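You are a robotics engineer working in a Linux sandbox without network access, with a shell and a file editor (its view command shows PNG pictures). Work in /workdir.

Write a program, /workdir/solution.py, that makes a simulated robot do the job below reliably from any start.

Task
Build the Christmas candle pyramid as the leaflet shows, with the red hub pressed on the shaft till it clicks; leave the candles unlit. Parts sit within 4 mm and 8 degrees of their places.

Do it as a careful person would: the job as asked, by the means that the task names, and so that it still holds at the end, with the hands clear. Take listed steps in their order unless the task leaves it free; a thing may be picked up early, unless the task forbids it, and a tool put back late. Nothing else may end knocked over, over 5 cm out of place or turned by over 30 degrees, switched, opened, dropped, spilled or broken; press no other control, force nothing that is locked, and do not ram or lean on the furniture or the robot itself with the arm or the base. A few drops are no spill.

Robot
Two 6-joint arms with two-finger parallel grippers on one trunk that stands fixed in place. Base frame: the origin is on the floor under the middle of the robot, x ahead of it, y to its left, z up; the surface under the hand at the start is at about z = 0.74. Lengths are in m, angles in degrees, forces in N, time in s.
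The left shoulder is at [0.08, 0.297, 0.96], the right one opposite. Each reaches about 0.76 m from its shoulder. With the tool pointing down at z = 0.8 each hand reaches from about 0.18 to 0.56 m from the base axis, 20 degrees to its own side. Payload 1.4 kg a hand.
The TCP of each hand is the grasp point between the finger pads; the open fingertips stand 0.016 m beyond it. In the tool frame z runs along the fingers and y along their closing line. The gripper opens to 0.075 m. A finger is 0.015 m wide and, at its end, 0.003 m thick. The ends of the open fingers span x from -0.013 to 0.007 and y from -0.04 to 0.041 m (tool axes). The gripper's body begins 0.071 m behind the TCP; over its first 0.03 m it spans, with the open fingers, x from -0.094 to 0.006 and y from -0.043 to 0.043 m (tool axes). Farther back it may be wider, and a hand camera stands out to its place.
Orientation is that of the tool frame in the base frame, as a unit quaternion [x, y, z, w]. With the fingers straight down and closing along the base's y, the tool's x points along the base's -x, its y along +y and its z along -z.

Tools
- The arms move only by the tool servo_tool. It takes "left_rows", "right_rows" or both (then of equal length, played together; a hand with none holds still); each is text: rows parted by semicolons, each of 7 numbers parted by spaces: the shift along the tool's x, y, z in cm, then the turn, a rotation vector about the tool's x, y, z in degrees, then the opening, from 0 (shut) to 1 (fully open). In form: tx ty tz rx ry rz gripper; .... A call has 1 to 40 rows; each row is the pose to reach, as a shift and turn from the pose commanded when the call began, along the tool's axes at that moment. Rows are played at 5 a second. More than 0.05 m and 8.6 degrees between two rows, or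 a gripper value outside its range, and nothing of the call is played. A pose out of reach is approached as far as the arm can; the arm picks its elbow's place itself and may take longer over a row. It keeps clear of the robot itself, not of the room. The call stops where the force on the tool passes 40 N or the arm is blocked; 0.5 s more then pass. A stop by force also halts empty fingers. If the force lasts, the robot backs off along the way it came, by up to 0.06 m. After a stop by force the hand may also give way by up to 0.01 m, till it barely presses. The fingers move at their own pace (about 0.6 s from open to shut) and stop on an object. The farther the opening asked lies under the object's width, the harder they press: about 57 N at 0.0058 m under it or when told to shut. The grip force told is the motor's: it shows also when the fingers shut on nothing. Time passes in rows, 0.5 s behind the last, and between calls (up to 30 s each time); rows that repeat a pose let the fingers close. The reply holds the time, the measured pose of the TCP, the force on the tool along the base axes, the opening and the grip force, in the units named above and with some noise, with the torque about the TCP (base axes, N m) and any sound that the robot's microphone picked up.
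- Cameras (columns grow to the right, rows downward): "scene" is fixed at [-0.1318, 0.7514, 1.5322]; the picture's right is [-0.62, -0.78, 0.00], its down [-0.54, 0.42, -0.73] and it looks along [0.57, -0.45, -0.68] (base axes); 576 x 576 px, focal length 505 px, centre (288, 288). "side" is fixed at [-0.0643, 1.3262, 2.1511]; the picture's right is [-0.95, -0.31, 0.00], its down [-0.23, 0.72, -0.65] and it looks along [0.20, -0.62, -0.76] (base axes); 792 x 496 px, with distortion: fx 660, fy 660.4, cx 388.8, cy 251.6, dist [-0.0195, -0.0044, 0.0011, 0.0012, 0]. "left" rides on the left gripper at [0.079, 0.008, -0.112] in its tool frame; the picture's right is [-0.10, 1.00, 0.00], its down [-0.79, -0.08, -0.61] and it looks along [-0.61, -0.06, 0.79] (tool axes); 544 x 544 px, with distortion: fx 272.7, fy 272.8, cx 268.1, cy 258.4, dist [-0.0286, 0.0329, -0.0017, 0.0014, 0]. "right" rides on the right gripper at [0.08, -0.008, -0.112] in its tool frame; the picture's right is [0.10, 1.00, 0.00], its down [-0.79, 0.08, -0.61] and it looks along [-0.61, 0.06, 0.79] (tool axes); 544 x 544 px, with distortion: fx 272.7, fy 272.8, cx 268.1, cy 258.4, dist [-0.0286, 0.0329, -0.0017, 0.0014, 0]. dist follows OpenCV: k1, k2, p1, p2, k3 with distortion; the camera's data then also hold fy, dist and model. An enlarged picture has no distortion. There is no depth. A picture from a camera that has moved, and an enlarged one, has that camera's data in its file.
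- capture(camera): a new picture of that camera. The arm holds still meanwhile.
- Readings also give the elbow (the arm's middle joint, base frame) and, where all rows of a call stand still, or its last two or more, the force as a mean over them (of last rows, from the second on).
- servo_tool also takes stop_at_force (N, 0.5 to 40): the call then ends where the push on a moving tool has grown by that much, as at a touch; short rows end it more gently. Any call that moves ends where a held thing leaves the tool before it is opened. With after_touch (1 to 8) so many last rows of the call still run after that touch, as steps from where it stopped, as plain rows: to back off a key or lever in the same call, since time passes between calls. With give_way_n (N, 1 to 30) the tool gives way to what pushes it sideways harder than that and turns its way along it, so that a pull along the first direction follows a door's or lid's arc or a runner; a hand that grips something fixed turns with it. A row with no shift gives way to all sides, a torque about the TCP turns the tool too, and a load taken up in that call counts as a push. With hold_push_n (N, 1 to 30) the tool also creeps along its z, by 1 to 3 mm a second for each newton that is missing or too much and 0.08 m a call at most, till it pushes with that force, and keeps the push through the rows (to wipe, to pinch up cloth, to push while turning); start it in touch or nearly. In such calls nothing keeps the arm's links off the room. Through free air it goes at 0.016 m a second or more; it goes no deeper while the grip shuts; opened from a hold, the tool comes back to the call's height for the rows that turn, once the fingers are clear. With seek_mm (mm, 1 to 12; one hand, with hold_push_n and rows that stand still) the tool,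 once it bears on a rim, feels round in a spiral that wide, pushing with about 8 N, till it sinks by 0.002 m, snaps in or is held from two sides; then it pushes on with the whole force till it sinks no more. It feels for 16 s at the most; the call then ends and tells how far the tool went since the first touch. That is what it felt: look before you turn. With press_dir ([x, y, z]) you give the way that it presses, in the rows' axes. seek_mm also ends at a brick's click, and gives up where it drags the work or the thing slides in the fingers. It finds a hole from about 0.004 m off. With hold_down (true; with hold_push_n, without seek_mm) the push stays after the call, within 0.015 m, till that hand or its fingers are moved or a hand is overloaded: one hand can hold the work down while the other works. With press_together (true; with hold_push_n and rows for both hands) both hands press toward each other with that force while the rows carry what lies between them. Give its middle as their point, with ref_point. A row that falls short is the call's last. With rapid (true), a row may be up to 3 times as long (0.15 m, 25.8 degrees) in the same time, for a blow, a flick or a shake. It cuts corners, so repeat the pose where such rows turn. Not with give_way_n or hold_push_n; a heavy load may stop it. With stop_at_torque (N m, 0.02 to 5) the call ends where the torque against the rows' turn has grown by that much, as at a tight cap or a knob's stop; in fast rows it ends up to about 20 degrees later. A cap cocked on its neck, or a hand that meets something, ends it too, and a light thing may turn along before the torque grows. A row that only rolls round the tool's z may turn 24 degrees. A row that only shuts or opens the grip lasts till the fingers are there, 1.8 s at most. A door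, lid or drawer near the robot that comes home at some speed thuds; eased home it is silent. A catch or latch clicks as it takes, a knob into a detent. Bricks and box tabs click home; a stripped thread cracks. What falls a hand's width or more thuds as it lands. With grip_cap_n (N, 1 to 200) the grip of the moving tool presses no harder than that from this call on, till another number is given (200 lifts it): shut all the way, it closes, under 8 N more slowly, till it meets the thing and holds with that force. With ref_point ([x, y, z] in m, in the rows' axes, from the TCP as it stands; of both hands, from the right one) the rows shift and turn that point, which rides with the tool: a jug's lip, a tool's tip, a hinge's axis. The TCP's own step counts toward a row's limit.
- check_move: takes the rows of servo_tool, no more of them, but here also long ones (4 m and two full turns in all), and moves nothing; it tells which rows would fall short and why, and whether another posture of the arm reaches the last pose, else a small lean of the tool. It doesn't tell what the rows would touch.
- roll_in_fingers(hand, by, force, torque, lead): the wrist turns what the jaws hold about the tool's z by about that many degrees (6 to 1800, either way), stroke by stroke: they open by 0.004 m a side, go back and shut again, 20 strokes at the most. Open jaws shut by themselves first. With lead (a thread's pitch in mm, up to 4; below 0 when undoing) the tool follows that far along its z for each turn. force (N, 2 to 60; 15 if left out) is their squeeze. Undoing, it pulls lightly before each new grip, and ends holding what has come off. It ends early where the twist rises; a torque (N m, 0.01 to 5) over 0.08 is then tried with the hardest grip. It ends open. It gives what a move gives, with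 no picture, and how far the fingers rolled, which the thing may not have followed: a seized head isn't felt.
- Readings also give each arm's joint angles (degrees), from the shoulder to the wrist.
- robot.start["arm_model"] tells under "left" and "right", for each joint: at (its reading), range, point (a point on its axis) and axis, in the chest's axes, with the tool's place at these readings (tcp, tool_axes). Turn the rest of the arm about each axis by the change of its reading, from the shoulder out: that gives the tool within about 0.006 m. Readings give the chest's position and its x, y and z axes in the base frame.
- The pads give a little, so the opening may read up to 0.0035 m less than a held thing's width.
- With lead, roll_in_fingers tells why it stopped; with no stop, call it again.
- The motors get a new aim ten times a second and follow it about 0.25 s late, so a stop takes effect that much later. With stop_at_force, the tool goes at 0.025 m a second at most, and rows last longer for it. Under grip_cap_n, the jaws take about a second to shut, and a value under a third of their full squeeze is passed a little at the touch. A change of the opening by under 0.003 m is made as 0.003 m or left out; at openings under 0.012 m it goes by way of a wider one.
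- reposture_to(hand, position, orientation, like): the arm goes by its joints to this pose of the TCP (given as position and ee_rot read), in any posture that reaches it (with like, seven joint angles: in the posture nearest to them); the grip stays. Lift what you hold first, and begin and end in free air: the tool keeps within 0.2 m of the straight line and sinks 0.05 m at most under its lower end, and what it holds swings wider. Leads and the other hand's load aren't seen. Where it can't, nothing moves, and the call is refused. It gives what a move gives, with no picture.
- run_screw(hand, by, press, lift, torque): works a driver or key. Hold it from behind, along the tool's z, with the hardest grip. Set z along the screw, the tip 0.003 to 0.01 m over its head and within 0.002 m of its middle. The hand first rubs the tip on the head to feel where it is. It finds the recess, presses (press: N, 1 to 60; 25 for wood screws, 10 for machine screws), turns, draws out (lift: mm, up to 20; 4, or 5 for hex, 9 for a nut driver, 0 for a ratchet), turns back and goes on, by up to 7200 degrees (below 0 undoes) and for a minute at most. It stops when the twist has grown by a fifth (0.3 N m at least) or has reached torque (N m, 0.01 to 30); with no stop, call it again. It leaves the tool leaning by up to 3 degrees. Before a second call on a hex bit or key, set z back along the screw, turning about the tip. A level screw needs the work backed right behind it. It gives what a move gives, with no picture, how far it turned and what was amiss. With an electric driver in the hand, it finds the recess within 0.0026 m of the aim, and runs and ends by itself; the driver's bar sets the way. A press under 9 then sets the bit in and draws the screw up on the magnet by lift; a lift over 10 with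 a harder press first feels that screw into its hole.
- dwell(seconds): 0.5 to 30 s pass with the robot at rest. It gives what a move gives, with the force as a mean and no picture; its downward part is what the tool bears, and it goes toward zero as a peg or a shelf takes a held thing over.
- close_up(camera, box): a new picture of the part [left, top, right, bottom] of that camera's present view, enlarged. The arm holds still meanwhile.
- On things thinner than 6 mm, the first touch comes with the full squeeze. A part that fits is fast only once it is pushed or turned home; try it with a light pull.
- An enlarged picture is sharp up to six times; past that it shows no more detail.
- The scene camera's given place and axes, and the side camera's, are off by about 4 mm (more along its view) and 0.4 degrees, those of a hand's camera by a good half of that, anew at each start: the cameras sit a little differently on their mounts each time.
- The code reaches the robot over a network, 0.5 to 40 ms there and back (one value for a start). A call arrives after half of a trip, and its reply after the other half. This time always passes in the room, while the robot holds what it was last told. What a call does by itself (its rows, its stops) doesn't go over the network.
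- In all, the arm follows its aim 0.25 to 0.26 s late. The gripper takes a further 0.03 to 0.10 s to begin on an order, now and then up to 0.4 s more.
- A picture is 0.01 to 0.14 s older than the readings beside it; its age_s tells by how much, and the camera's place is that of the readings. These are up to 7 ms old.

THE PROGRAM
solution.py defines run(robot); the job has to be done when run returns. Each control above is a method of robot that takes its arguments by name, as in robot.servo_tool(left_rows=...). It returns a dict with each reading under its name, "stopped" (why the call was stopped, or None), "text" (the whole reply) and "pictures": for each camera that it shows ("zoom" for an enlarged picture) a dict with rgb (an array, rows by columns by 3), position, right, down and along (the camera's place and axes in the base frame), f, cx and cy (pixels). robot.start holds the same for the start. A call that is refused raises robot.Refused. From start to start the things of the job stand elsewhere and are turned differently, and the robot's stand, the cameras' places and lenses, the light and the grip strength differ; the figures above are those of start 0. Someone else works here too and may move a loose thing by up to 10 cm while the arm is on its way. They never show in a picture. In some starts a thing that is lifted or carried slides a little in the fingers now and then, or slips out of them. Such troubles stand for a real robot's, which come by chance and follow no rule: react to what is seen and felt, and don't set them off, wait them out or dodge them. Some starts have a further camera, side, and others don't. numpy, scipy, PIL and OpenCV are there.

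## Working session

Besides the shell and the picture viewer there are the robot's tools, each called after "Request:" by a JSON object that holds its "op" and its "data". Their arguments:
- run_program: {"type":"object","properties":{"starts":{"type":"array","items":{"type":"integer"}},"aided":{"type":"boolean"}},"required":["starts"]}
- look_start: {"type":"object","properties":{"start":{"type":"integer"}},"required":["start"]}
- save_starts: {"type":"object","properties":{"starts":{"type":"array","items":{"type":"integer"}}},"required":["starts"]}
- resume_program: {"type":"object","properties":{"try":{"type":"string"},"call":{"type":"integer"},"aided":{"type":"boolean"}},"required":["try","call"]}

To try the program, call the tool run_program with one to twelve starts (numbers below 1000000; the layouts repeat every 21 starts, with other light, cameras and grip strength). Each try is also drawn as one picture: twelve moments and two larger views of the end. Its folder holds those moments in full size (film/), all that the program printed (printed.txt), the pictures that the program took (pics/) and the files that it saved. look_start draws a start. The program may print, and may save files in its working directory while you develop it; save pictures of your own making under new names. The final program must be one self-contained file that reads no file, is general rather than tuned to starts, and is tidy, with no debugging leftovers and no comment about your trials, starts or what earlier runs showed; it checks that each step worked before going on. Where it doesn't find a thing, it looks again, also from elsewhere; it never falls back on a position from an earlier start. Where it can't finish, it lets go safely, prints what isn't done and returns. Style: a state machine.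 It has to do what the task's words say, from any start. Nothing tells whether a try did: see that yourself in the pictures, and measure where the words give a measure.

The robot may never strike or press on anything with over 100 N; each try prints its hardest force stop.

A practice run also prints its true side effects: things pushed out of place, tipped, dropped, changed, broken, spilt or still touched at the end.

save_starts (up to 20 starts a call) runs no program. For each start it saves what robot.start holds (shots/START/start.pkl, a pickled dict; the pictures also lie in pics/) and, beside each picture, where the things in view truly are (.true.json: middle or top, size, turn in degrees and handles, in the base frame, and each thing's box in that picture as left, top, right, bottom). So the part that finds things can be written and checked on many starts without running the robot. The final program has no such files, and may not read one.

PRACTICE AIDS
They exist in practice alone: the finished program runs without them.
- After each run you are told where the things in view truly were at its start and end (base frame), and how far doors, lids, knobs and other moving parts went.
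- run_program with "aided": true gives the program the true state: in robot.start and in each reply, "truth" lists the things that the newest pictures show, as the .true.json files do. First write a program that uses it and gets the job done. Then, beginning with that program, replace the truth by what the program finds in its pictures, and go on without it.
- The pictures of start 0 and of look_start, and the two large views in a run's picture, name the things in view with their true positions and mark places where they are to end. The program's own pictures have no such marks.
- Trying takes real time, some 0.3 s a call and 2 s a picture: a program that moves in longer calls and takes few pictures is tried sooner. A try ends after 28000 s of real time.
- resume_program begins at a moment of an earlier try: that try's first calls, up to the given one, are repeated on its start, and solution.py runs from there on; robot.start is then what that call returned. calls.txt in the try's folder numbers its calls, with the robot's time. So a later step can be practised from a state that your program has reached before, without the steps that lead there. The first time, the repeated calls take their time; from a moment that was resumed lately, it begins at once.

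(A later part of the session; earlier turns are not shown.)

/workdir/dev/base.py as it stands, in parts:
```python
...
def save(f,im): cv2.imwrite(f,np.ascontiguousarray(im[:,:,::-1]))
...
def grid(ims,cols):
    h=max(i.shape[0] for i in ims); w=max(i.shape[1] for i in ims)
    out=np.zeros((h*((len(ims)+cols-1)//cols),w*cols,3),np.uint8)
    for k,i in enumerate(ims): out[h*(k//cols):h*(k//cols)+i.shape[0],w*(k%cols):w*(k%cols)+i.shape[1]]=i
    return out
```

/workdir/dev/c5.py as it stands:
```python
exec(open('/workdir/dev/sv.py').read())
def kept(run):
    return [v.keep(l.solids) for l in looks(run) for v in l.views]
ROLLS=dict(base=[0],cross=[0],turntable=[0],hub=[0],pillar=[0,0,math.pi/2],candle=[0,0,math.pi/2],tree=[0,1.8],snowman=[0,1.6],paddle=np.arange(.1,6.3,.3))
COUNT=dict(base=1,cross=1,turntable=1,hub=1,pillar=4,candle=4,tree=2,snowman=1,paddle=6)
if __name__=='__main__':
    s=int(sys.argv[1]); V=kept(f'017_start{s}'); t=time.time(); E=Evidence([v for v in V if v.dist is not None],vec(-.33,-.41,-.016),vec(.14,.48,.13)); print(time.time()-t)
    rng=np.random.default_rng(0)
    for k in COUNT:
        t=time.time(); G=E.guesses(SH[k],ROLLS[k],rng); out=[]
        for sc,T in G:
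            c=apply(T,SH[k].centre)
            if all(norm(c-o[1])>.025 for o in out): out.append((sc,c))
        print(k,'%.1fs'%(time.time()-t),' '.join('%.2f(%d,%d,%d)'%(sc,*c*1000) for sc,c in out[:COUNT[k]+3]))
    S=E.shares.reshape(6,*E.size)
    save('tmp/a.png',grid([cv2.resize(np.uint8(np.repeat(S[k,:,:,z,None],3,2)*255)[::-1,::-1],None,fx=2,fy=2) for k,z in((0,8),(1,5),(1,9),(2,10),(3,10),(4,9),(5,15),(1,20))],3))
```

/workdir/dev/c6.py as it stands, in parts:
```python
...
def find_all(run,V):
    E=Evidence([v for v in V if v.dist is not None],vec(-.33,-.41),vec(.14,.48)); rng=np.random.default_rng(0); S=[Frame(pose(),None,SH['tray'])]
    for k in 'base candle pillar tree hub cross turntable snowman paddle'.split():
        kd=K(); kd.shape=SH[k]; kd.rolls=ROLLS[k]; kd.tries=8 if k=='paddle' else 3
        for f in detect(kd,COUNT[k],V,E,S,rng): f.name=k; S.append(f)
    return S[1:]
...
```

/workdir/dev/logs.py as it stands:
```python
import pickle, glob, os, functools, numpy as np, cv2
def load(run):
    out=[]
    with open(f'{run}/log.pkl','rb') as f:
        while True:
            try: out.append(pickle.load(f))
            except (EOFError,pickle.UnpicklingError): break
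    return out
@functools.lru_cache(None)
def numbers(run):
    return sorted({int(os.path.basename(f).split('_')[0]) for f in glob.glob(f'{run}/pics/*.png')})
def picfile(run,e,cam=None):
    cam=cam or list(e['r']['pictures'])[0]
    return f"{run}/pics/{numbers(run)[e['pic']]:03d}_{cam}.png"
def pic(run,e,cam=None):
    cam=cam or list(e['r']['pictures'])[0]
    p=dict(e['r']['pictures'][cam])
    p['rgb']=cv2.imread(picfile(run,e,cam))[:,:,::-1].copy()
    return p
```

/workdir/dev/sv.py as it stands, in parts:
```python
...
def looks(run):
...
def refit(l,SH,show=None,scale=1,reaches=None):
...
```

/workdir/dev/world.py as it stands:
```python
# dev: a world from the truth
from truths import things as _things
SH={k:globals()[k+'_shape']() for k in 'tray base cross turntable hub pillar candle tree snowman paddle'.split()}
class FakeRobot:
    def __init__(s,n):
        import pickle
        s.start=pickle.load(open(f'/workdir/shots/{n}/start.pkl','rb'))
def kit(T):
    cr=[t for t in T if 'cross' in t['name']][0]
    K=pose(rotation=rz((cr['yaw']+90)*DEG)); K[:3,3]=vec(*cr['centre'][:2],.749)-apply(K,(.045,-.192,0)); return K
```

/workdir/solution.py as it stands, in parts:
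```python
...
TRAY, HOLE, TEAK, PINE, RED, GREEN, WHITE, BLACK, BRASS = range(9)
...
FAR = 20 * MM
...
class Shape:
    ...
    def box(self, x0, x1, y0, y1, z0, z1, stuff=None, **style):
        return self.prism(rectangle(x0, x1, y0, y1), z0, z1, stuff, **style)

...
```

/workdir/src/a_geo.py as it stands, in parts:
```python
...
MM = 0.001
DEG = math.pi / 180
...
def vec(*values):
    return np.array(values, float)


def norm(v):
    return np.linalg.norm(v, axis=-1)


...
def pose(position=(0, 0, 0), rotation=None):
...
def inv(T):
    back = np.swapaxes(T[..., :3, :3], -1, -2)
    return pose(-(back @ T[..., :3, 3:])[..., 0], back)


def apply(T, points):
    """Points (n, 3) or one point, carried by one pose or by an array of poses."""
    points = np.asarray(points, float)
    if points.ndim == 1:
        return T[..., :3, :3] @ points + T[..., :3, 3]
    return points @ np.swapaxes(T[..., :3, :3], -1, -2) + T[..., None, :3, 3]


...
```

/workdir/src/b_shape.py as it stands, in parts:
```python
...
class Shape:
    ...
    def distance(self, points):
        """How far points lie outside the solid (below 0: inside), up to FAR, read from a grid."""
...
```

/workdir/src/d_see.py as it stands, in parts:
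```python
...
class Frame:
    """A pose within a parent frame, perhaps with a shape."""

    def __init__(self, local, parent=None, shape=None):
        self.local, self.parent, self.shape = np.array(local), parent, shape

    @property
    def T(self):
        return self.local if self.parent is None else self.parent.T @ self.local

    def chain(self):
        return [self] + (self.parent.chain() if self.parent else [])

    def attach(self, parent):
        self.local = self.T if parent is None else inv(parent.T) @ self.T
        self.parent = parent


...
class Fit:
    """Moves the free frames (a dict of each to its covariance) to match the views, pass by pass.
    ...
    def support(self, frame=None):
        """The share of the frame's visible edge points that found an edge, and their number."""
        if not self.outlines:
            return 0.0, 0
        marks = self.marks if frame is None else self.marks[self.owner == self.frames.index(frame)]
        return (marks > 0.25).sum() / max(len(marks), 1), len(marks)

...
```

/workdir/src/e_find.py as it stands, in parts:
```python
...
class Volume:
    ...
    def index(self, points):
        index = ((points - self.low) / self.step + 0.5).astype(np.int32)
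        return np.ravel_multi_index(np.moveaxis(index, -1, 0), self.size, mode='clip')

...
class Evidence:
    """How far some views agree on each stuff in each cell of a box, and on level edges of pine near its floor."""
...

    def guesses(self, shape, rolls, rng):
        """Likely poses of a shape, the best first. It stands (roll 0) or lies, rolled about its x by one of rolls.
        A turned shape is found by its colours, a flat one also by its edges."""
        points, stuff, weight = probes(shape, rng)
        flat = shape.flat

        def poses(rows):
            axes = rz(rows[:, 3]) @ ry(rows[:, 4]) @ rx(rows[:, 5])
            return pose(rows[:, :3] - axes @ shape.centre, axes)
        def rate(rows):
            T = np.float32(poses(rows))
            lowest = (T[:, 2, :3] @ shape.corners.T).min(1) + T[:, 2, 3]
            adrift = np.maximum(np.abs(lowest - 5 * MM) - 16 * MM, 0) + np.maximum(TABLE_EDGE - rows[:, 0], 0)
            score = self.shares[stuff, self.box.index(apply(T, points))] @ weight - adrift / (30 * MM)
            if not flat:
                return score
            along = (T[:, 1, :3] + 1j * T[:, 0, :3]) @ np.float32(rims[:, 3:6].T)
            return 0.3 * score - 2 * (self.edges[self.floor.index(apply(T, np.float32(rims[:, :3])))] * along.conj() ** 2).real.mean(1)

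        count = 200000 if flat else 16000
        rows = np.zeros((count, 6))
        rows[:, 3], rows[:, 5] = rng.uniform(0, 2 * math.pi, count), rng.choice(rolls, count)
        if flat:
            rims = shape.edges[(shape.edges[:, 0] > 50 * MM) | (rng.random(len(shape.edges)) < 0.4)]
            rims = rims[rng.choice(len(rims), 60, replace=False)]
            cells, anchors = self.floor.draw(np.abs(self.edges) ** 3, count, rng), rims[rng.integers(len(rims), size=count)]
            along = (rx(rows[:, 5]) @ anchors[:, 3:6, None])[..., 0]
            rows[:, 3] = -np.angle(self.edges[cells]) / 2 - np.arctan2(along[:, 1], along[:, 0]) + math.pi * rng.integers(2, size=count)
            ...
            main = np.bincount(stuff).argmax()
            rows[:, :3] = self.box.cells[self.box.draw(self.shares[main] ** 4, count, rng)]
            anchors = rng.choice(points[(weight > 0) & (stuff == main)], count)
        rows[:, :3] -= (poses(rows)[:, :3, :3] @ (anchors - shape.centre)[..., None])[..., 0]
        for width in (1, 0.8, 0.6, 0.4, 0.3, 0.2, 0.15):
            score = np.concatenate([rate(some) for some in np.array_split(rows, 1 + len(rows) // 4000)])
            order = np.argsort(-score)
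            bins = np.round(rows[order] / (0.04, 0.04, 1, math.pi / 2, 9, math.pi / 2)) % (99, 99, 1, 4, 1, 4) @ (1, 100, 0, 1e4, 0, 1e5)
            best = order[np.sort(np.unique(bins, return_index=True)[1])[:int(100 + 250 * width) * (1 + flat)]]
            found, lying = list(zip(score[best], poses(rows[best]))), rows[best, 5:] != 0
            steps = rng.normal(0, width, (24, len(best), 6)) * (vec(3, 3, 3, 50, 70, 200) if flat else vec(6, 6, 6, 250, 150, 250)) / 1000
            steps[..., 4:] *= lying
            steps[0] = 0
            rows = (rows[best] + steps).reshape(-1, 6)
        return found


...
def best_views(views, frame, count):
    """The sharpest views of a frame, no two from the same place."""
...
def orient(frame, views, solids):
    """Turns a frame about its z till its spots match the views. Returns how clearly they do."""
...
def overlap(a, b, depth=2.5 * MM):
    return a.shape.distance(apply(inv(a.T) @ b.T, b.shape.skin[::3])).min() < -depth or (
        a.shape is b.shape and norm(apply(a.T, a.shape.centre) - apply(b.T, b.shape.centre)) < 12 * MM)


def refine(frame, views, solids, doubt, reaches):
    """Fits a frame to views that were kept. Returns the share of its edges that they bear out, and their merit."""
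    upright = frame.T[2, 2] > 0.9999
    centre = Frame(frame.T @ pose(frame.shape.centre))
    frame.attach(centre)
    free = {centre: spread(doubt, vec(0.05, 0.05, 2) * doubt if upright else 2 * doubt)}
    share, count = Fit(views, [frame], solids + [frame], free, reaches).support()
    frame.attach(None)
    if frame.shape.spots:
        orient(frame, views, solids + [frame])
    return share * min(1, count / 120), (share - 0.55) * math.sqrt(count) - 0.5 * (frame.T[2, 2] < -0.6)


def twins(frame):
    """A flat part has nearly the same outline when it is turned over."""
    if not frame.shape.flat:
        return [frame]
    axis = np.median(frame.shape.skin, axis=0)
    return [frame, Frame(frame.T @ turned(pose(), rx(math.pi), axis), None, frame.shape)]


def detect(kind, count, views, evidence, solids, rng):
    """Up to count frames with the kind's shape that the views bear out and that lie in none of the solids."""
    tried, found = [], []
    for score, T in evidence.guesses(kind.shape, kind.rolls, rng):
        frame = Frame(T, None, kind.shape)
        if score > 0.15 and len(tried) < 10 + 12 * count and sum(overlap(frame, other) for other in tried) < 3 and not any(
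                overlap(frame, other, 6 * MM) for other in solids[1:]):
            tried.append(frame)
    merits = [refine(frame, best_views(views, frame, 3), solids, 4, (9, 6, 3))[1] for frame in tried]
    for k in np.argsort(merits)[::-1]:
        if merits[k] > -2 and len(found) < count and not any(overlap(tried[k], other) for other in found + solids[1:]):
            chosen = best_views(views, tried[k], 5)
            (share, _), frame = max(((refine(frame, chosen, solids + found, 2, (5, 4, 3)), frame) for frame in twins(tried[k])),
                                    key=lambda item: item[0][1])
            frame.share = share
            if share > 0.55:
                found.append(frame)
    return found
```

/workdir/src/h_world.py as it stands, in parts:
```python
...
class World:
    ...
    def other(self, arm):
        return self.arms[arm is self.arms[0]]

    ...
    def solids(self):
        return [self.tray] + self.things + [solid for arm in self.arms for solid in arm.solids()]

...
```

```bash
cd /workdir; export OMP_NUM_THREADS=1 OPENBLAS_NUM_THREADS=1; cat > dev/c10.py <<'E'
exec(open('/workdir/dev/c5.py').read().split("if __name__")[0])
tray=Frame(pose(),None,SH['tray'])
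for s in map(int,sys.argv[2:]):
    V=kept(f'017_start{s}'); T=_things(s); K=kit(T); E=Evidence([v for v in V if v.dist is not None],vec(-.33,-.41),vec(.14,.48)); o=[]
    for k in sys.argv[1].split(','):
        P=SH[k]; G=E.guesses(P,ROLLS[k],np.random.default_rng(0)); o.append(k[:4].upper()+' top %.2f'%G[0][0])
        for t in T:
            if k[:4] not in t['name']: continue
            c=apply(inv(K),t['centre']); near=[(i,sc,g) for i,(sc,g) in enumerate(G) if norm(apply(g,P.centre)-c)<.015][:3]; r=[]
            for i,sc,g in near:
                f=Frame(g,None,P); a=refine(f,best_views(V,f,3),[tray],4,(9,6,3)); r.append('#%d:%.2f e%.0f t%.0f>%.2f e%.0f'%(i,sc,norm(apply(g,P.centre)-c)*1000,math.acos(g[2,2])/DEG,a[0],norm(apply(f.T,P.centre)-c)*1000))
            o.append('\n     (%d,%d t%d) '%(*c[:2]*1000,t['tilt'])+', '.join(r))
    print(s,' '.join(o))
E
(python3 dev/c10.py snowman,base 0 7 19 20 > tmp/o1.txt 2>&1 &  python3 dev/c10.py tree,pillar 1 20 > tmp/o2.txt 2>&1; wait); cat tmp/o1.txt tmp/o2.txt
```

```text
0 SNOW top 0.50 
     (-225,199 t0) #7:0.46 e6 t0>0.69 e2, #13:0.45 e5 t0>0.70 e2, #20:0.44 e5 t0>0.69 e2 BASE top 0.41 
     (0,0 t0) #0:0.41 e4 t0>0.58 e1, #1:0.41 e2 t0>0.56 e1, #2:0.40 e8 t0>0.57 e1
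7 SNOW top 0.54 
     (-115,102 t0) #0:0.54 e4 t0>0.75 e1, #1:0.53 e1 t0>0.76 e1, #2:0.52 e5 t0>0.78 e1 BASE top 0.43 
     (42,8 t0) #8:0.38 e7 t0>0.59 e0, #15:0.38 e12 t0>0.59 e0, #23:0.37 e13 t0>0.59 e0
19 SNOW top 0.52 
     (-107,108 t0) #15:0.47 e3 t0>0.72 e1, #44:0.44 e5 t0>0.73 e1, #65:0.42 e3 t0>0.71 e1 BASE top 0.40 
     (30,28 t0) #4:0.39 e6 t0>0.57 e2, #23:0.37 e7 t0>0.56 e1, #46:0.34 e12 t0>0.58 e2
20 SNOW top 0.51 
     (-112,124 t94) #8:0.46 e4 t86>0.82 e1, #17:0.45 e13 t97>0.22 e8, #44:0.42 e14 t0>0.09 e23 BASE top 0.43 
     (0,0 t0) #0:0.43 e13 t0>0.58 e1, #1:0.41 e13 t0>0.59 e1, #7:0.38 e2 t0>0.57 e1
1 TREE top 0.63 
     (-224,-120 t0) #8:0.55 e1 t0>0.56 e1, #9:0.55 e2 t0>0.52 e0, #10:0.54 e2 t0>0.52 e0 
     (-179,243 t0) #0:0.63 e5 t0>0.63 e2, #1:0.62 e1 t0>0.63 e2, #2:0.61 e4 t0>0.65 e2 PILL top 0.67 
     (-88,-276 t0) #0:0.67 e2 t0>0.69 e2, #1:0.66 e1 t0>0.71 e2, #6:0.62 e15 t0>0.74 e6 
     (-88,-230 t0) #3:0.64 e3 t0>0.73 e1, #4:0.64 e6 t0>0.74 e1, #16:0.59 e7 t0>0.72 e1 
     (-88,-184 t0) #8:0.62 e9 t0>0.81 e1, #12:0.60 e9 t0>0.82 e1, #13:0.60 e5 t0>0.82 e1 
     (-88,-138 t0) #2:0.65 e9 t0>0.79 e1, #5:0.63 e9 t0>0.80 e1, #7:0.62 e9 t0>0.81 e1
20 TREE top 0.62 
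     (-198,-90 t0) #2:0.61 e1 t0>0.69 e1, #5:0.57 e1 t0>0.68 e1, #6:0.56 e3 t0>0.70 e1 
     (-197,125 t0) #0:0.62 e2 t0>0.54 e1, #1:0.62 e6 t0>0.55 e1, #3:0.60 e2 t0>0.60 e2 PILL top 0.67 
     (-87,-276 t0) #0:0.67 e4 t0>0.62 e1, #1:0.67 e4 t0>0.61 e2, #2:0.66 e9 t0>0.65 e1 
     (-87,-230 t0) #8:0.61 e12 t0>0.41 e1, #9:0.61 e13 t0>0.38 e1, #10:0.61 e3 t0>0.43 e0 
     (-87,-184 t0) #4:0.64 e4 t0>0.84 e1, #12:0.59 e7 t0>0.86 e1, #13:0.59 e11 t0>0.82 e1 
     (-87,-138 t0) #5:0.63 e3 t0>0.87 e1, #6:0.63 e5 t0>0.89 e1, #7:0.63 e1 t0>0.88 e0
```

```bash
cd /workdir; export OMP_NUM_THREADS=1 OPENBLAS_NUM_THREADS=1; python3 - <<'E'
s=open('src/e_find.py').read()
a=s.index("def detect(")
new='''def detect(kind, count, views, evidence, solids, rng):
    """Up to count frames with the kind's shape that the views bear out and that lie in none of the solids."""
    tried, found = [], []
    for score, T in evidence.guesses(kind.shape, kind.rolls, rng):
        frame = Frame(T, None, kind.shape)
        if score > 0.15 and len(tried) < 24 + 8 * count and sum(norm(frame.middle - other.middle) < 15 * MM for other in tried) < 3 and not any(
                overlap(frame, other, 6 * MM) for other in solids[1:]):
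            tried.append(frame)
    marks = [refine(frame, best_views(views, frame, 3), solids, 4, (9, 6, 3)) for frame in tried]
    for (share, _), frame in sorted(zip(marks, tried), key=lambda item: -item[0][1]):
        if share > 0.3 and len(found) < count and not any(overlap(frame, other) for other in found + solids[1:]):
            chosen = best_views(views, frame, 5)
            (share, _), frame = max(((refine(twin, chosen, solids + found, 2, (5, 4, 3)), twin) for twin in twins(frame)),
                                    key=lambda item: item[0][1])
            frame.share = share
            if share > 0.48:
                found.append(frame)
    return found
'''
s=s[:a]+new
s=s.replace("norm(apply(a.T, a.shape.centre) - apply(b.T, b.shape.centre)) < 12 * MM","norm(a.middle - b.middle) < 12 * MM")
s=s.replace('''    share, count = Fit(views, [frame], solids + [frame], free, reaches).support()
    frame.attach(None)
    if frame.shape.spots:
        orient(frame, views, solids + [frame])
''','''    if frame.shape.spots:
        Fit(views, [frame], solids + [frame], free, reaches[:2])
        orient(frame, views, solids + [frame])
        reaches = reaches[1:]
    share, count = Fit(views, [frame], solids + [frame], free, reaches).support()
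    frame.attach(None)
''')
s=s.replace("upright = frame.T[2, 2] > 0.9999","upright = frame.T[2, 2] > 0.9995 and not frame.shape.flat")
open('src/e_find.py','w').write(s)
s=open('src/d_see.py').read()
s=s.replace('''    def chain(self):''','''    @property
    def middle(self):
        return apply(self.T, self.shape.centre)

    def chain(self):''')
open('src/d_see.py','w').write(s)
s=open('src/h_world.py').read()
s=s.replace('''    @property
    def middle(self):
        return apply(self.T, self.shape.centre)

''','')
open('src/h_world.py','w').write(s)
E
(python3 dev/c6.py 0 1 7 10 11 > tmp/o1.txt 2>&1 &  python3 dev/c6.py 13 15 16 19 20 > tmp/o2.txt 2>&1; wait); cat tmp/o1.txt tmp/o2.txt | sed 's/\[![0-3]mm t[0-9]*\/[0-9]*\]//g'
```

```text
0 30s base 0.89y-90 | cros 0.81y-90 | turn 0.87y119 | hub 0.91(-112,-336,1 y-157) | pill 0.75 0.69[!4mm t0/0] 0.68 0.65 | cand 0.76 0.90 0.71 0.73 | tree 0.69 0.63 | snow 0.67y-128 | padd 0.94 0.92 0.88 0.88 0.80 0.79
1 31s base 0.92y-90 | cros 0.89y89 | turn 0.95y-120 | hub 0.88(-75,-343,0 y-30) | pill 0.79 0.77 0.71 MISSING | cand 0.75 0.69 0.73 0.70 | tree 0.63 0.49 | snow 0.73y-179 | padd 0.90 0.91 0.92 0.87 0.90 0.77
7 30s base 0.89y0 | cros 0.88y90 | turn 0.95y0 | hub 0.92(-100,-345,1 y88) | pill 0.90 0.89 0.76 0.71 | cand 0.75 0.81 0.73 0.78 | tree 0.80 0.67 | snow  MISSING | padd 0.93 0.88 0.89 0.87 0.85 0.88
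10 30s base 0.93y89 | cros 0.70y90 | turn 0.89[!5mm t0/0]y0 | hub 0.86(-143,-335,1 y-148) | pill 0.67 0.67[!4mm t0/0] 0.60[!5mm t0/0] 0.63[!4mm t0/0] | cand 0.64 0.56 0.59 0.59 | tree 0.91 0.63 | snow 0.74y-177 | padd 0.79 0.86 0.76 0.75 0.62 0.62
11 31s base 0.92y-90 | cros 0.88y0 | turn 0.94y0 | hub 0.91(-121,-341,1 y116) | pill 0.84 0.83 0.86 0.80 | cand 0.77 0.70 0.87 0.75 | tree 0.85 0.66 | snow 0.78y179 | padd 0.94 0.90 0.90 0.86 0.85 0.82
13 30s base 0.92y179 | cros 0.92y-90 | turn 0.96y119 | hub 0.92(-148,-346,0 y-79) | pill 0.82 0.87 0.86 0.84 | cand 0.88 0.88 0.72 0.87 | tree 0.68 0.64 | snow 0.76y179 | padd 0.95 0.88 0.83 0.82 0.81 0.79
15 30s base 0.93y179 | cros 0.82y-179 | turn 0.90y-120 | hub 0.91(-75,-343,1 y-149) | pill 0.84 0.76 0.77 0.70 | cand 0.73 0.76 0.73 0.72 | tree 0.69 0.57 | snow 0.60y176 | padd 0.95 0.90 0.89 0.90 0.82 0.80
16 30s base 0.90y-90 | cros 0.91y89 | turn 0.93y119 | hub 0.93(-115,-343,1 y-84) | pill 0.84 0.79 0.74 0.76 | cand 0.92 0.81 0.74 0.68 | tree 0.83 0.83 | snow 0.63y-175 | padd 0.95 0.89 0.92 0.85 0.86 0.88
19 31s base 0.86y0 | cros 0.82y90 | turn 0.94y0 | hub 0.89(-79,-352,0 y36) | pill 0.84 0.74 0.68 0.69 | cand 0.91 0.83 0.60 0.58 | tree 0.69 0.65 | snow  MISSING | padd 0.91 0.91 0.85 0.88 0.86 0.79
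20 31s base 0.91y89 | cros 0.65y89 | turn 0.58[!5mm t0/0]y0 | hub 0.69(-139,-347,1 y80) | pill 0.89 0.87 0.67 0.51[!17mm t0/0] | cand 0.91 0.88 0.76 0.86 | tree 0.70 0.57 | snow 0.81y159 | padd 0.94 0.95 0.88 0.92 0.87 0.86
```

```bash
cd /workdir; export OMP_NUM_THREADS=1 OPENBLAS_NUM_THREADS=1; cat > dev/c11.py <<'E'
exec(open('/workdir/dev/c6.py').read().split("if __name__")[0])
_ref=refine
s=int(sys.argv[1]); kk=sys.argv[2]
def refine(frame,views,solids,doubt,reaches):
    m=frame.middle; r=_ref(frame,views,solids,doubt,reaches)
    if frame.shape is SH[kk] and r[0]>.3: print(doubt,np.round(m*1000),np.round(frame.middle*1000),'t%.0f'%(math.acos(min(1,frame.T[2,2]))/DEG),np.round(r,2),[getattr(o,'name','?') for o in solids[1:] if overlap(frame,o)])
    return r
F=find_all(None,kept(f'017_start{s}'))
print([(f.name,np.round(f.middle*1000)) for f in F if f.name in('tree','snowman')])
E
(python3 dev/c11.py 7 snowman > tmp/o1.txt 2>&1 &  python3 dev/c11.py 1 pillar > tmp/o2.txt 2>&1; wait); cat tmp/o1.txt tmp/o2.txt
```

```text
Traceback (most recent call last):
  File "/workdir/dev/c11.py", line 1, in <module>
    exec(open('/workdir/dev/c6.py').read().split("if __name__")[0])
    ~~~~^^^^^^^^^^^^^^^^^^^^^^^^^^^^^^^^^^^^^^^^^^^^^^^^^^^^^^^^^^^
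  File "<string>", line 1
    exec(open('/workdir/dev/c5.py').read().split("
                                                 ^
SyntaxError: unterminated string literal (detected at line 1)
Traceback (most recent call last):
  File "/workdir/dev/c11.py", line 1, in <module>
    exec(open('/workdir/dev/c6.py').read().split("if __name__")[0])
    ~~~~^^^^^^^^^^^^^^^^^^^^^^^^^^^^^^^^^^^^^^^^^^^^^^^^^^^^^^^^^^^
  File "<string>", line 1
    exec(open('/workdir/dev/c5.py').read().split("
                                                 ^
SyntaxError: unterminated string literal (detected at line 1)
```

```bash
cd /workdir; export OMP_NUM_THREADS=1 OPENBLAS_NUM_THREADS=1; sed -i '1s/split("if __name__")\[0\]/rsplit("if __name__",1)[0]/' dev/c11.py
(python3 dev/c11.py 7 snowman > tmp/o1.txt 2>&1 &  python3 dev/c11.py 1 pillar > tmp/o2.txt 2>&1; wait); cat tmp/o1.txt tmp/o2.txt
```

```text
[('tree', array([-114.,  -72.,   33.])), ('tree', array([-180.,  232.,   36.]))]
4 [ -88. -230.   82.] [ -88. -230.   86.] t0 [ 0.49 -0.92] []
4 [ -86. -230.   80.] [ -88. -230.   85.] t0 [ 0.49 -0.95] []
4 [ -88. -277.   73.] [ -88. -276.   73.] t0 [0.71 2.52] []
4 [ -89. -274.   85.] [ -89. -277.   88.] t0 [ 0.5  -0.82] []
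4 [ -89. -230.   87.] [ -88. -230.   86.] t0 [ 0.47 -1.24] []
4 [ -86. -278.   70.] [ -88. -277.   73.] t0 [0.71 2.44] []
4 [ -87. -185.   87.] [ -88. -184.   85.] t0 [0.57 0.27] []
4 [ -88. -139.   83.] [ -88. -138.   71.] t0 [0.79 3.86] []
4 [ -90. -139.   83.] [ -88. -138.   71.] t0 [0.76 3.46] []
4 [ -88. -186.   81.] [ -88. -184.   71.] t0 [0.73 2.83] []
4 [ -89. -185.   81.] [ -88. -184.   71.] t0 [0.83 4.47] []
4 [ -89. -138.   89.] [ -88. -138.   85.] t0 [0.59 0.67] []
4 [-211.  148.    9.] [-212.  150.   13.] t85 [ 0.38 -2.41] []
4 [ 47. 323.  26.] [ 48. 322.  24.] t85 [ 0.31 -3.26] []
4 [-223.  124.   14.] [-226.  121.   10.] t99 [ 0.33 -3.34] []
4 [-193.  185.   26.] [-195.  183.   18.] t77 [ 0.32 -3.99] []
4 [-193.  183.   25.] [-194.  185.   17.] t74 [ 0.32 -3.92] []
4 [-218.  134.    9.] [-222.  132.   10.] t78 [ 0.37 -2.56] []
4 [ 65. 326.  12.] [ 65. 322.  13.] t77 [ 0.3  -3.03] []
4 [-189.  183.   36.] [-195.  179.   36.] t108 [ 0.32 -4.04] []
2 [ -88. -184.   71.] [ -88. -184.   71.] t0 [0.79 4.62] []
2 [ -88. -138.   71.] [ -88. -138.   71.] t0 [0.77 4.4 ] []
2 [ -88. -276.   73.] [ -88. -276.   71.] t0 [0.71 2.84] []
2 [ -88. -230.   86.] [ -88. -230.   86.] t0 [ 0.45 -1.79] []
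2 [ -88. -230.   85.] [ -88. -230.   86.] t0 [ 0.46 -1.59] []
2 [ -88. -230.   86.] [ -88. -230.   86.] t0 [ 0.43 -2.2 ] []
2 [-212.  150.   13.] [-212.  149.   13.] t85 [ 0.39 -3.09] []
2 [-222.  132.   10.] [-222.  131.   11.] t71 [ 0.42 -2.31] []
2 [ 48. 322.  24.] [ 49. 322.  23.] t84 [ 0.32 -3.55] []
2 [-226.  121.   10.] [-226.  122.   10.] t102 [ 0.34 -3.7 ] []
2 [-195.  183.   18.] [-195.  183.   16.] t77 [ 0.3  -5.14] []
[('tree', array([-179.,  243.,   35.])), ('tree', array([-224., -120.,   24.])), ('snowman', array([-106.,  140.,   30.]))]
```

```bash
cd /workdir; export OMP_NUM_THREADS=1 OPENBLAS_NUM_THREADS=1; python3 - <<'E'
s=open('src/e_find.py').read()
s=s.replace('''            adrift = np.maximum(np.abs(lowest - 5 * MM) - 16 * MM, 0) + np.maximum(TABLE_EDGE - rows[:, 0], 0)
''','''            adrift = (np.maximum(np.abs(lowest - 6 * MM) - 16 * MM, 0) + np.maximum(TABLE_EDGE - rows[:, 0], 0)
                      + np.clip(lowest - 3 * MM, 0, 9 * MM) * (rows[:, 5] == 0) / 2)
''')
s=s.replace('''    def guesses(self, shape''','''    def explain(self, frame):
        """Strikes out what a solid accounts for."""
        near = np.flatnonzero(norm(self.box.cells - np.float32(frame.middle)) < frame.shape.radius + FAR)
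        near = near[frame.shape.distance(apply(np.float32(inv(frame.T)), self.box.cells[near])) < 8 * MM]
        self.shares[np.ix_(list(set(frame.shape.stuffs) - {None}), near)] *= 0.3

    def guesses(self, shape''')
s=s.replace('''                found.append(frame)
    return found''','''                found.append(frame)
                evidence.explain(frame)
    return found''')
open('src/e_find.py','w').write(s)
E
(python3 dev/c6.py 0 1 7 10 11 > tmp/o1.txt 2>&1 &  python3 dev/c6.py 13 15 16 19 20 > tmp/o2.txt 2>&1; wait); cat tmp/o1.txt tmp/o2.txt | sed 's/\[![0-3]mm t[0-9]*\/[0-9]*\]//g'
```

```text
0 29s base 0.90y-90 | cros 0.82y0 | turn 0.88y119 | hub 0.90(-112,-336,1 y-157) | pill 0.78 0.67 0.69 0.64[!4mm t0/0] | cand 0.92 0.79 0.71 0.74 | tree 0.69 0.65 | snow 0.68y-128 | padd 0.94 0.92 0.88 0.88 0.78 0.80
1 31s base 0.92y-89 | cros 0.89y0 | turn 0.96y120 | hub 0.91(-75,-343,0 y-30) | pill 0.81 0.77 0.71 0.71 | cand 0.76 0.66 0.72 0.78 | tree 0.61 0.52 | snow 0.71y179 | padd 0.91 0.90 0.92 0.87 0.92 0.78
7 30s base 0.89y0 | cros 0.88y90 | turn 0.94y119 | hub 0.90(-100,-345,1 y-91) | pill 0.91 0.89 0.77 0.72 | cand 0.76 0.77 0.68 0.83 | tree 0.81 0.67 | snow 0.74y-94 | padd 0.93 0.89 0.89 0.87 0.85 0.88
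10 28s base 0.93y89 | cros 0.66y89 | turn 0.89[!5mm t0/0]y-120 | hub 0.86(-143,-335,1 y-148) | pill 0.65[!4mm t0/0] 0.66[!4mm t0/0] 0.61[!5mm t0/0] 0.65[!4mm t0/0] | cand 0.65 0.59 0.59 0.59 | tree 0.90 0.66 | snow 0.71y26 | padd 0.76 0.80 0.86 0.48[!603mm t111/9] 0.75 0.58[!24mm t3/0]
11 28s base 0.92y-90 | cros 0.90y179 | turn 0.95y119 | hub 0.91(-121,-341,1 y116) | pill 0.83 0.85 0.84 0.81 | cand 0.78 0.73 0.84 0.77 | tree 0.88 0.64 | snow 0.79y-179 | padd 0.94 0.90 0.90 0.87 0.84 0.82
13 30s base 0.92y179 | cros 0.92y0 | turn 0.96y0 | hub 0.92(-148,-346,0 y160) | pill 0.86 0.83 0.86 0.83 | cand 0.85 0.85 0.78 0.88 | tree 0.67 0.66 | snow 0.75y-179 | padd 0.95 0.88 0.83 0.80 0.82 0.81
15 31s base 0.93y0 | cros 0.82y-179 | turn 0.90y0 | hub 0.92(-75,-343,1 y150) | pill 0.78 0.77 0.78 0.70 | cand 0.72 0.77 0.75 0.73 | tree 0.69 0.53 | snow  MISSING | padd 0.94 0.90 0.89 0.91 0.83 0.80
16 32s base 0.90y-90 | cros 0.91y89 | turn 0.93y0 | hub 0.93(-115,-343,1 y-84) | pill 0.79 0.83 0.75 0.75 | cand 0.93 0.82 0.72 0.59 | tree 0.81 0.83 | snow 0.60y-176 | padd 0.94 0.89 0.92 0.86 0.88 0.86
19 29s base 0.86y-89 | cros 0.81y90 | turn 0.93y-119 | hub 0.89(-79,-352,0 y36) | pill 0.86 0.76 0.68 0.70 | cand 0.91 0.87 0.70 0.68 | tree 0.73 0.67 | snow  MISSING | padd 0.91 0.91 0.85 0.87 0.87 0.77
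20 28s base 0.91y89 | cros 0.66y89 | turn 0.63y-159 | hub 0.70(-139,-347,1 y-99) | pill 0.87 0.87 0.66 0.50 | cand 0.88 0.91 0.70 0.90 | tree 0.70 0.58 | snow  MISSING | padd 0.94 0.95 0.92 0.87 0.86 0.85
```

```bash
cd /workdir; export OMP_NUM_THREADS=1 OPENBLAS_NUM_THREADS=1; rm -f tmp/a.png; cat > dev/c12.py <<'E'
exec(open('/workdir/dev/c5.py').read().split("if __name__")[0])
ims=[]
for s in (15,19,20):
    V=kept(f'017_start{s}'); E=Evidence([v for v in V if v.dist is not None],vec(-.33,-.41),vec(.14,.48)); S=E.shares.reshape(6,*E.box.size)
    T=_things(s); K=kit(T); c=[apply(inv(K),t['centre']) for t in T if 'snow' in t['name']][0]; G=E.guesses(SH['snowman'],ROLLS['snowman'],np.random.default_rng(0))
    print(np.round(c*1000),[(round(float(sc),2),*np.int32(apply(g,SH['snowman'].centre)*1000).tolist(),int(g[2,2])) for sc,g in G[:60:5]])
    z=int((c[2]+.016)/.004)
    for k in (WHITE,BLACK):
        im=cv2.resize(np.uint8(np.repeat(S[k,:,:,z-1:z+7].max(2)[...,None],3,2)*255),None,fx=3,fy=3); cv2.circle(im,(int((c[1]+.41)*750),int((c[0]+.33)*750)),26,(255,0,0)); ims.append(im[::-1,::-1])
save('tmp/a.png',grid(ims,2))
E
python3 dev/c12.py; grep look runs/017_start10/dev.txt runs/017_start20/dev.txt | cut -d: -f2
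```

```text
[-226.   64.   20.] [(0.51, 88, 283, 18, 0), (0.48, -75, 210, 21, 0), (0.47, -18, -410, 21, 0), (0.46, -74, -407, 27, 1), (0.45, 61, 289, 27, 0), (0.45, -17, -404, 27, 1), (0.44, 21, -420, 12, 0), (0.44, -223, 64, 20, 1), (0.43, -105, -367, 23, 1), (0.43, 79, -294, 24, 0), (0.43, -78, 196, 28, 1), (0.42, 77, 356, 17, 0)]
[-107.  108.   29.] [(0.5, -57, -409, 18, 0), (0.48, -65, -422, 30, 0), (0.47, -58, -410, 19, 1), (0.46, -63, -439, 19, 0), (0.46, -109, 111, 25, 1), (0.45, -261, -256, 37, 0), (0.44, -262, -372, 34, 0), (0.44, -262, -257, 35, 0), (0.44, -60, 277, 16, 0), (0.43, -59, 278, 9, 0), (0.43, -59, -413, 19, 0), (0.42, -259, -358, 15, 0)]
[-113.  124.   12.] [(0.5, -67, 279, 19, 0), (0.47, -72, 278, 20, 0), (0.46, 60, -355, 20, 0), (0.45, -119, 124, 12, 0), (0.44, -60, -405, 12, 0), (0.43, 60, -357, 18, 0), (0.43, 59, -360, 18, 0), (0.43, 37, -338, 34, 0), (0.42, -67, -417, 20, 0), (0.42, -258, -411, 44, 0), (0.41, -68, -420, 31, 1), (0.41, -259, -426, 47, 0)]
look 1 l tray 0.76/419 hand  -0.6   2.2   0.8  -0.3  -0.0  -0.2
look 2 l tray 0.79/868 hand   3.5   1.2   0.1   0.3  -0.2  -0.1
look 3 l tray 0.76/738 hand   1.2  -0.0  -1.0   0.2  -0.1  -0.2
look 4 l tray 0.82/595 hand   4.4  -2.1   2.1  -0.4   0.2   0.0
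look 5 l tray 0.61/891 hand   2.7   6.2 -15.0   0.4   0.5   0.2
look 6 l tray 0.75/846 hand  -3.3  -2.2  -0.1   0.0   0.3  -0.3
look 7 l tray 0.76/886 hand  -2.3  -3.5  -2.6  -0.3   1.2  -0.1
look 8 l tray 0.78/722 hand   1.4   2.1   0.5   0.2  -0.3   0.1
look 9 r tray 0.76/383 hand  -0.1   0.1  -0.0  -0.0  -0.0  -0.0
look 10 r tray 0.82/607 hand  -1.6   2.2   4.0   0.3  -0.6   0.1
look 11 r tray 0.79/807 hand   4.5  -1.7   1.7  -0.1   0.5   0.0
look 12 r tray 0.74/695 hand  -7.1   0.6  -2.8   0.3  -1.0  -0.5
look 13 r tray 0.74/556 hand  -0.5   2.0  -5.8   0.6   0.2  -0.6
look 1 l tray 0.73/394 hand  -0.1   0.0  -0.1  -0.0  -0.0  -0.0
look 2 l tray 0.71/853 hand   1.6   3.1  -1.0  -0.1  -0.1   0.1
look 3 l tray 0.68/756 hand   2.2   0.5  -0.5  -0.0   0.0  -0.3
look 4 l tray 0.72/818 hand   1.5  -1.1   2.1   0.1  -0.2   0.2
look 5 l tray 0.71/901 hand  -0.3  -0.7  -0.9  -0.2   0.4   0.2
look 6 l tray 0.73/830 hand   0.3   0.4  -1.0   0.1   0.1   0.1
look 7 l tray 0.67/881 hand   0.3  -0.9  -0.3  -0.4   0.1  -0.1
look 8 l tray 0.80/727 hand   0.3   0.5   1.2   0.1  -0.2   0.1
look 9 r tray 0.72/422 hand  -0.3   0.3   0.0  -0.0  -0.0  -0.0
look 10 r tray 0.83/581 hand   6.0  -1.2   3.2   0.1  -0.1  -0.2
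look 11 r tray 0.73/830 hand  -0.0   2.5   0.8  -0.3  -0.2   0.1
look 12 r tray 0.71/798 hand  -1.9  -3.3  -3.8  -0.1  -0.0  -0.4
look 13 r tray 0.67/549 hand  -2.6  -1.1  -1.8  -0.4   0.3   0.0
```

```bash
cd /workdir; export OMP_NUM_THREADS=1 OPENBLAS_NUM_THREADS=1; python3 - <<'E'
s=open('src/e_find.py').read()
s=s.replace("len(tried) < 24 + 8 * count and sum(norm(frame.middle - other.middle) < 15 * MM for other in tried) < 3","len(tried) < kind.tries and sum(norm(frame.middle - other.middle) < 22 * MM for other in tried) < 3")
s=s.replace("count = 200000 if flat else 16000","count = 200000 if flat else 40000")
s=s.replace("* (1 + flat)]]","* 2]]")
open('src/e_find.py','w').write(s)
s=open('dev/c6.py').read()
s=s.replace("kd.tries=8 if k=='paddle' else 3","kd.tries=dict(paddle=80,snowman=80,pillar=40,candle=24,tree=16).get(k,8)")
open('dev/c6.py','w').write(s)
E
(python3 dev/c6.py 0 1 7 10 11 > tmp/o1.txt 2>&1 &  python3 dev/c6.py 13 15 16 19 20 > tmp/o2.txt 2>&1; wait); cat tmp/o1.txt tmp/o2.txt | sed 's/\[![0-3]mm t[0-9]*\/[0-9]*\]//g' | cut -c1-8,90-; python3 - <<'E'
exec(open('/workdir/dev/sv.py').read())
for r in ('017_start10','017_start20'):
  for l in looks(r):
    if l.id in(5,12,13): refit(l,SH)
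E
```

```text
0 27s ba 0.68[!4mm t0/0] 0.68 0.63 | cand 0.93 0.78 0.70 0.69 | tree 0.67 0.64 | snow 0.68y-128 | padd 0.94 0.91 0.88 0.88 0.80 0.81
1 25s ba.78 0.70 0.68 | cand 0.74 0.72 0.72 0.68 | tree 0.62 0.50 | snow 0.72y-179 | padd 0.91 0.90 0.92 0.87 0.91 0.77
7 25s ba 0.88 0.75 0.74 | cand 0.67 0.82 0.75 0.79 | tree 0.79 0.68 | snow 0.74y-94 | padd 0.94 0.89 0.88 0.85 0.86 0.89
10 24s b0.62[!5mm t0/0] 0.65 0.71[!4mm t0/0] 0.63[!4mm t0/0] | cand 0.64 0.64 0.57 0.60 | tree 0.92 0.65 | snow 0.72y73 | padd 0.76 0.80 0.85 0.75 0.63 0.57[!65mm t90/36]
11 25s b.85 0.82 0.85 0.79 | cand 0.72 0.85 0.82 0.75 | tree 0.66 MISSING | snow 0.78y179 | padd 0.94 0.90 0.90 0.86 0.85 0.82
13 27s b85 0.86 0.81 0.84 | cand 0.86 0.88 0.75 0.89 | tree 0.69 0.67 | snow 0.75y179 | padd 0.95 0.88 0.83 0.80 0.82 0.80
15 26s b 0.77 0.77 0.76 0.71 | cand 0.78 0.72 0.71 0.70 | tree 0.69 0.55 | snow 0.63y176 | padd 0.95 0.90 0.89 0.89 0.83 0.81
16 26s b3 0.80 0.74 0.77 | cand 0.92 0.82 0.73 0.66 | tree 0.83 0.83 | snow 0.60y-176 | padd 0.94 0.92 0.89 0.86 0.86 0.87
19 24s b.85 0.73 0.69 0.68 | cand 0.90 0.83 0.52 0.72 | tree 0.71 0.66 | snow 0.68y-116 | padd 0.91 0.88 0.92 0.85 0.87 0.79
20 26s b | pill 0.88 0.89 0.68 0.49 | cand 0.82 0.90 0.89 0.88 | tree 0.68 0.59 | snow 0.80y158 | padd 0.94 0.94 0.87 0.92 0.87 0.86
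look 5 tray 0.82/883 hand  -4.1   2.4  -3.6   0.3   0.5   0.1  0.06s
look 12 tray 0.71/693 hand  -7.2   1.2  -3.2   0.3  -1.1  -0.5  0.05s
look 13 tray 0.73/561 hand  -1.1   2.3  -6.4   0.5   0.0  -0.6  0.05s
look 5 tray 0.68/901 hand  -0.3  -0.7  -0.9  -0.2   0.4   0.1  0.06s
look 12 tray 0.63/798 hand  -1.9  -3.4  -3.6  -0.1  -0.0  -0.4  0.05s
look 13 tray 0.75/539 hand  -3.2  -4.2  -1.7  -0.6   0.2  -0.1  0.04s
```

```bash
cd /workdir; cat dev/fake.py dev/truths.py dev/zoom.py dev/lk.py; python3 - <<'E'
import sys; sys.path.insert(0,'dev')
from logs import load
L=load('runs/016_start6')
e=[e for e in L if e['name']=='servo_tool'][-3]
print(e['r'].keys()); print(e['r']['text'][:900])
E
tail -5 runs/016_start6/calls.txt | cut -c1-200; ls runs/016_start6 | head -20
```

```text
# dev: a kinematic stand-in for the robot, to try the logic offline
import pickle, numpy as np
from scipy.spatial.transform import Rotation as R_
class Fake:
    class Refused(Exception): pass
    def __init__(s,n,truth=True):
        import json
        s.start=pickle.load(open(f'/workdir/shots/{n}/start.pkl','rb')); s.r={k:v for k,v in s.start.items() if k!='pictures'}
        if truth:
            from truths import things
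            s.start['truth']=things(n)
        s.T={h:s._pose(h) for h in('left','right')}; s.T0=dict(s.T); s.held=dict(left=0,right=0); s.rows=0; s.calls=0; s.pics=0
    def _pose(s,h):
        T=np.eye(4); T[:3,3]=s.r[h+'_position']; T[:3,:3]=R_.from_quat(s.r[h+'_ee_rot']).as_matrix(); return T
    def servo_tool(s,**kw):
        s.calls+=1
        for h in('left','right'):
            if h+'_rows' in kw:
                rows=np.array([[float(v) for v in r.split()] for r in kw[h+'_rows'].split(';')]); s.rows+=len(rows)
                assert len(rows)<=40
                S=np.eye(4); S[:3,3]=rows[-1,:3]/100; S[:3,:3]=R_.from_rotvec(np.radians(rows[-1,3:6])).as_matrix(); s.T[h]=s.T[h]@S
                s.r[h+'_position']=list(s.T[h][:3,3]); s.r[h+'_ee_rot']=list(R_.from_matrix(s.T[h][:3,:3]).as_quat()); s.r[h+'_gripper_width']=rows[-1,6]*.075 or s.held[h]
        return dict(s.r,pictures={},stopped=None)
    def dwell(s,**kw): return dict(s.r,pictures={},stopped=None)
    def _pic(s,camera):
        p=dict(s.start['pictures'][camera]); s.pics+=1
        if camera in s.T:
            M=s.T[camera]@np.linalg.inv(s.T0[camera])
            p['position']=M[:3,:3]@p['position']+M[:3,3]
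            for k in('right','down','along'): p[k]=M[:3,:3]@p[k]
        p['rgb']=np.zeros_like(p['rgb']); return p
    def capture(s,camera): return dict(pictures={camera:s._pic(camera)},stopped=None)
    def close_up(s,camera,box): return dict(pictures={'zoom':s._pic(camera)},stopped=None)
import json,glob,sys
def things(s):
    out=[]
    for f in glob.glob(f'/workdir/shots/{s}/pics/*.true.json'):
        for t in json.load(open(f))['things']:
            if not any(o['name']==t['name'] and o['centre']==t['centre'] for o in out): out.append(t)
    return sorted(out,key=lambda t:(t['name'],t['centre']))
if __name__=='__main__':
    for s in sys.argv[1:]:
        print('start',s)
        for t in things(s): print('  ',t['name'],t['centre'],t['size'],t['yaw'],t['tilt'],t['foot_top_z'], {k:v for k,v in t.items() if k not in('name','centre','size','yaw','tilt','foot_top_z','box')} or '')
def proj0(p,X):
    X=np.asarray(X)-p['position']; z=X@p['along']
    return p['f']*(X@p['right'])/z+p['cx'], p['f']*(X@p['down'])/z+p['cy'], z
def zoom(robot,cam,p,X,r,least=46):
    u,v,z=proj0(p,X); H,W=p['rgb'].shape[:2]; h=min(max(least,int(r*p['f']/z)),H//2-1)
    u=min(max(u,h),W-h); v=min(max(v,h),H-h)
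    return robot.close_up(camera=cam, box=[int(u-h),int(v-h),int(u-h)+2*h,int(v-h)+2*h])
import sys,cv2,glob,numpy as np
run=glob.glob(f'/workdir/runs/{sys.argv[1]}*')[0] if sys.argv[1][0].isdigit() else sys.argv[1]; size=int(sys.argv[2]); cols=int(sys.argv[3]); ims=[]
for a in sys.argv[4:]:
    if a[0]=='p':
        ims.append(cv2.imread(glob.glob(f'{run}/pics/{int(a[1:]):03d}_*.png')[0])); continue
    k,*w=a.split('.'); im=cv2.imread(f'{run}/look{int(k):03d}.jpg'); n=im.shape[1]//im.shape[0]
    for i in (map(int,w) if w else range(n)):
        t=im[:,i*im.shape[0]:(i+1)*im.shape[0]].copy(); cv2.putText(t,f'{k}.{i}',(4,20),0,.7,(0,255,255),2); ims.append(t)
ims=[cv2.resize(i,(size,size),interpolation=cv2.INTER_AREA) for i in ims]; ims+=[ims[0]*0]*(-len(ims)%cols)
cv2.imwrite('/workdir/tmp/a.png',np.vstack([np.hstack(ims[k:k+cols]) for k in range(0,len(ims),cols)]))
dict_keys(['stopped', 'text', 'time_s', 'left_position', 'left_ee_rot', 'left_contact_force', 'left_wrist_torque', 'left_gripper_width', 'left_grip_force', 'left_joint angles', 'left_elbow', 'right_position', 'right_ee_rot', 'right_contact_force', 'right_wrist_torque', 'right_gripper_width', 'right_grip_force', 'right_joint angles', 'right_elbow', "left joints allow a turn about the tool's z of", 'chest position', 'chest axes', 'truth', 'pictures'])
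time_s: 106.9
left_position: [0.3412, 0.234, 0.7982]
left_ee_rot: [0.749, 0.599, 0.189, -0.208]
left_contact_force: [0.0, -1.5, 0.2]
left_wrist_torque: [-0.02, 0.03, 0.05]
left_gripper_width: 0.0302
left_grip_force: 0.0
left_joint angles: [35.8, 37.4, 0.0, 113.5, 47.9, 117.2, -62.4]
left_elbow: [0.206, 0.195, 1.1702]
right_position: [0.2224, -0.3305, 1.0209]
right_ee_rot: [-0.02, 0.999, 0.007, 0.023]
right_contact_force: [0.8, 0.4, 0.7]
right_wrist_torque: [-0.03, -0.01, 0.04]
right_gripper_width: 0.0165
right_grip_force: 0.1
right_joint angles: [-9.0, -15.3, 0.0, 108.0, 84.8, 88.7, -11.3]
right_elbow: [0.0111, -0.2921, 1.215]
left joints allow a turn about the tool's z of: [50.0, -190.0]
chest position: [-0.0, 0.0002, 0.96]
chest axes: [[1.0, 0.0, 0.0], [0.0, 1.0, 0.0], [0.0, 0.0, 1.0]]
101 106.9 s servo_tool
102 106.9 s capture
103 107.0 s close_up
104 108.2 s servo_tool
105 109.7 s servo_tool
calls.txt
dev.txt
film
film.png
log.pkl
look001.jpg
look002.jpg
look003.jpg
look004.jpg
look005.jpg
look006.jpg
look007.jpg
look008.jpg
look009.jpg
look010.jpg
look011.jpg
look012.jpg
look013.jpg
look014.jpg
look015.jpg
```

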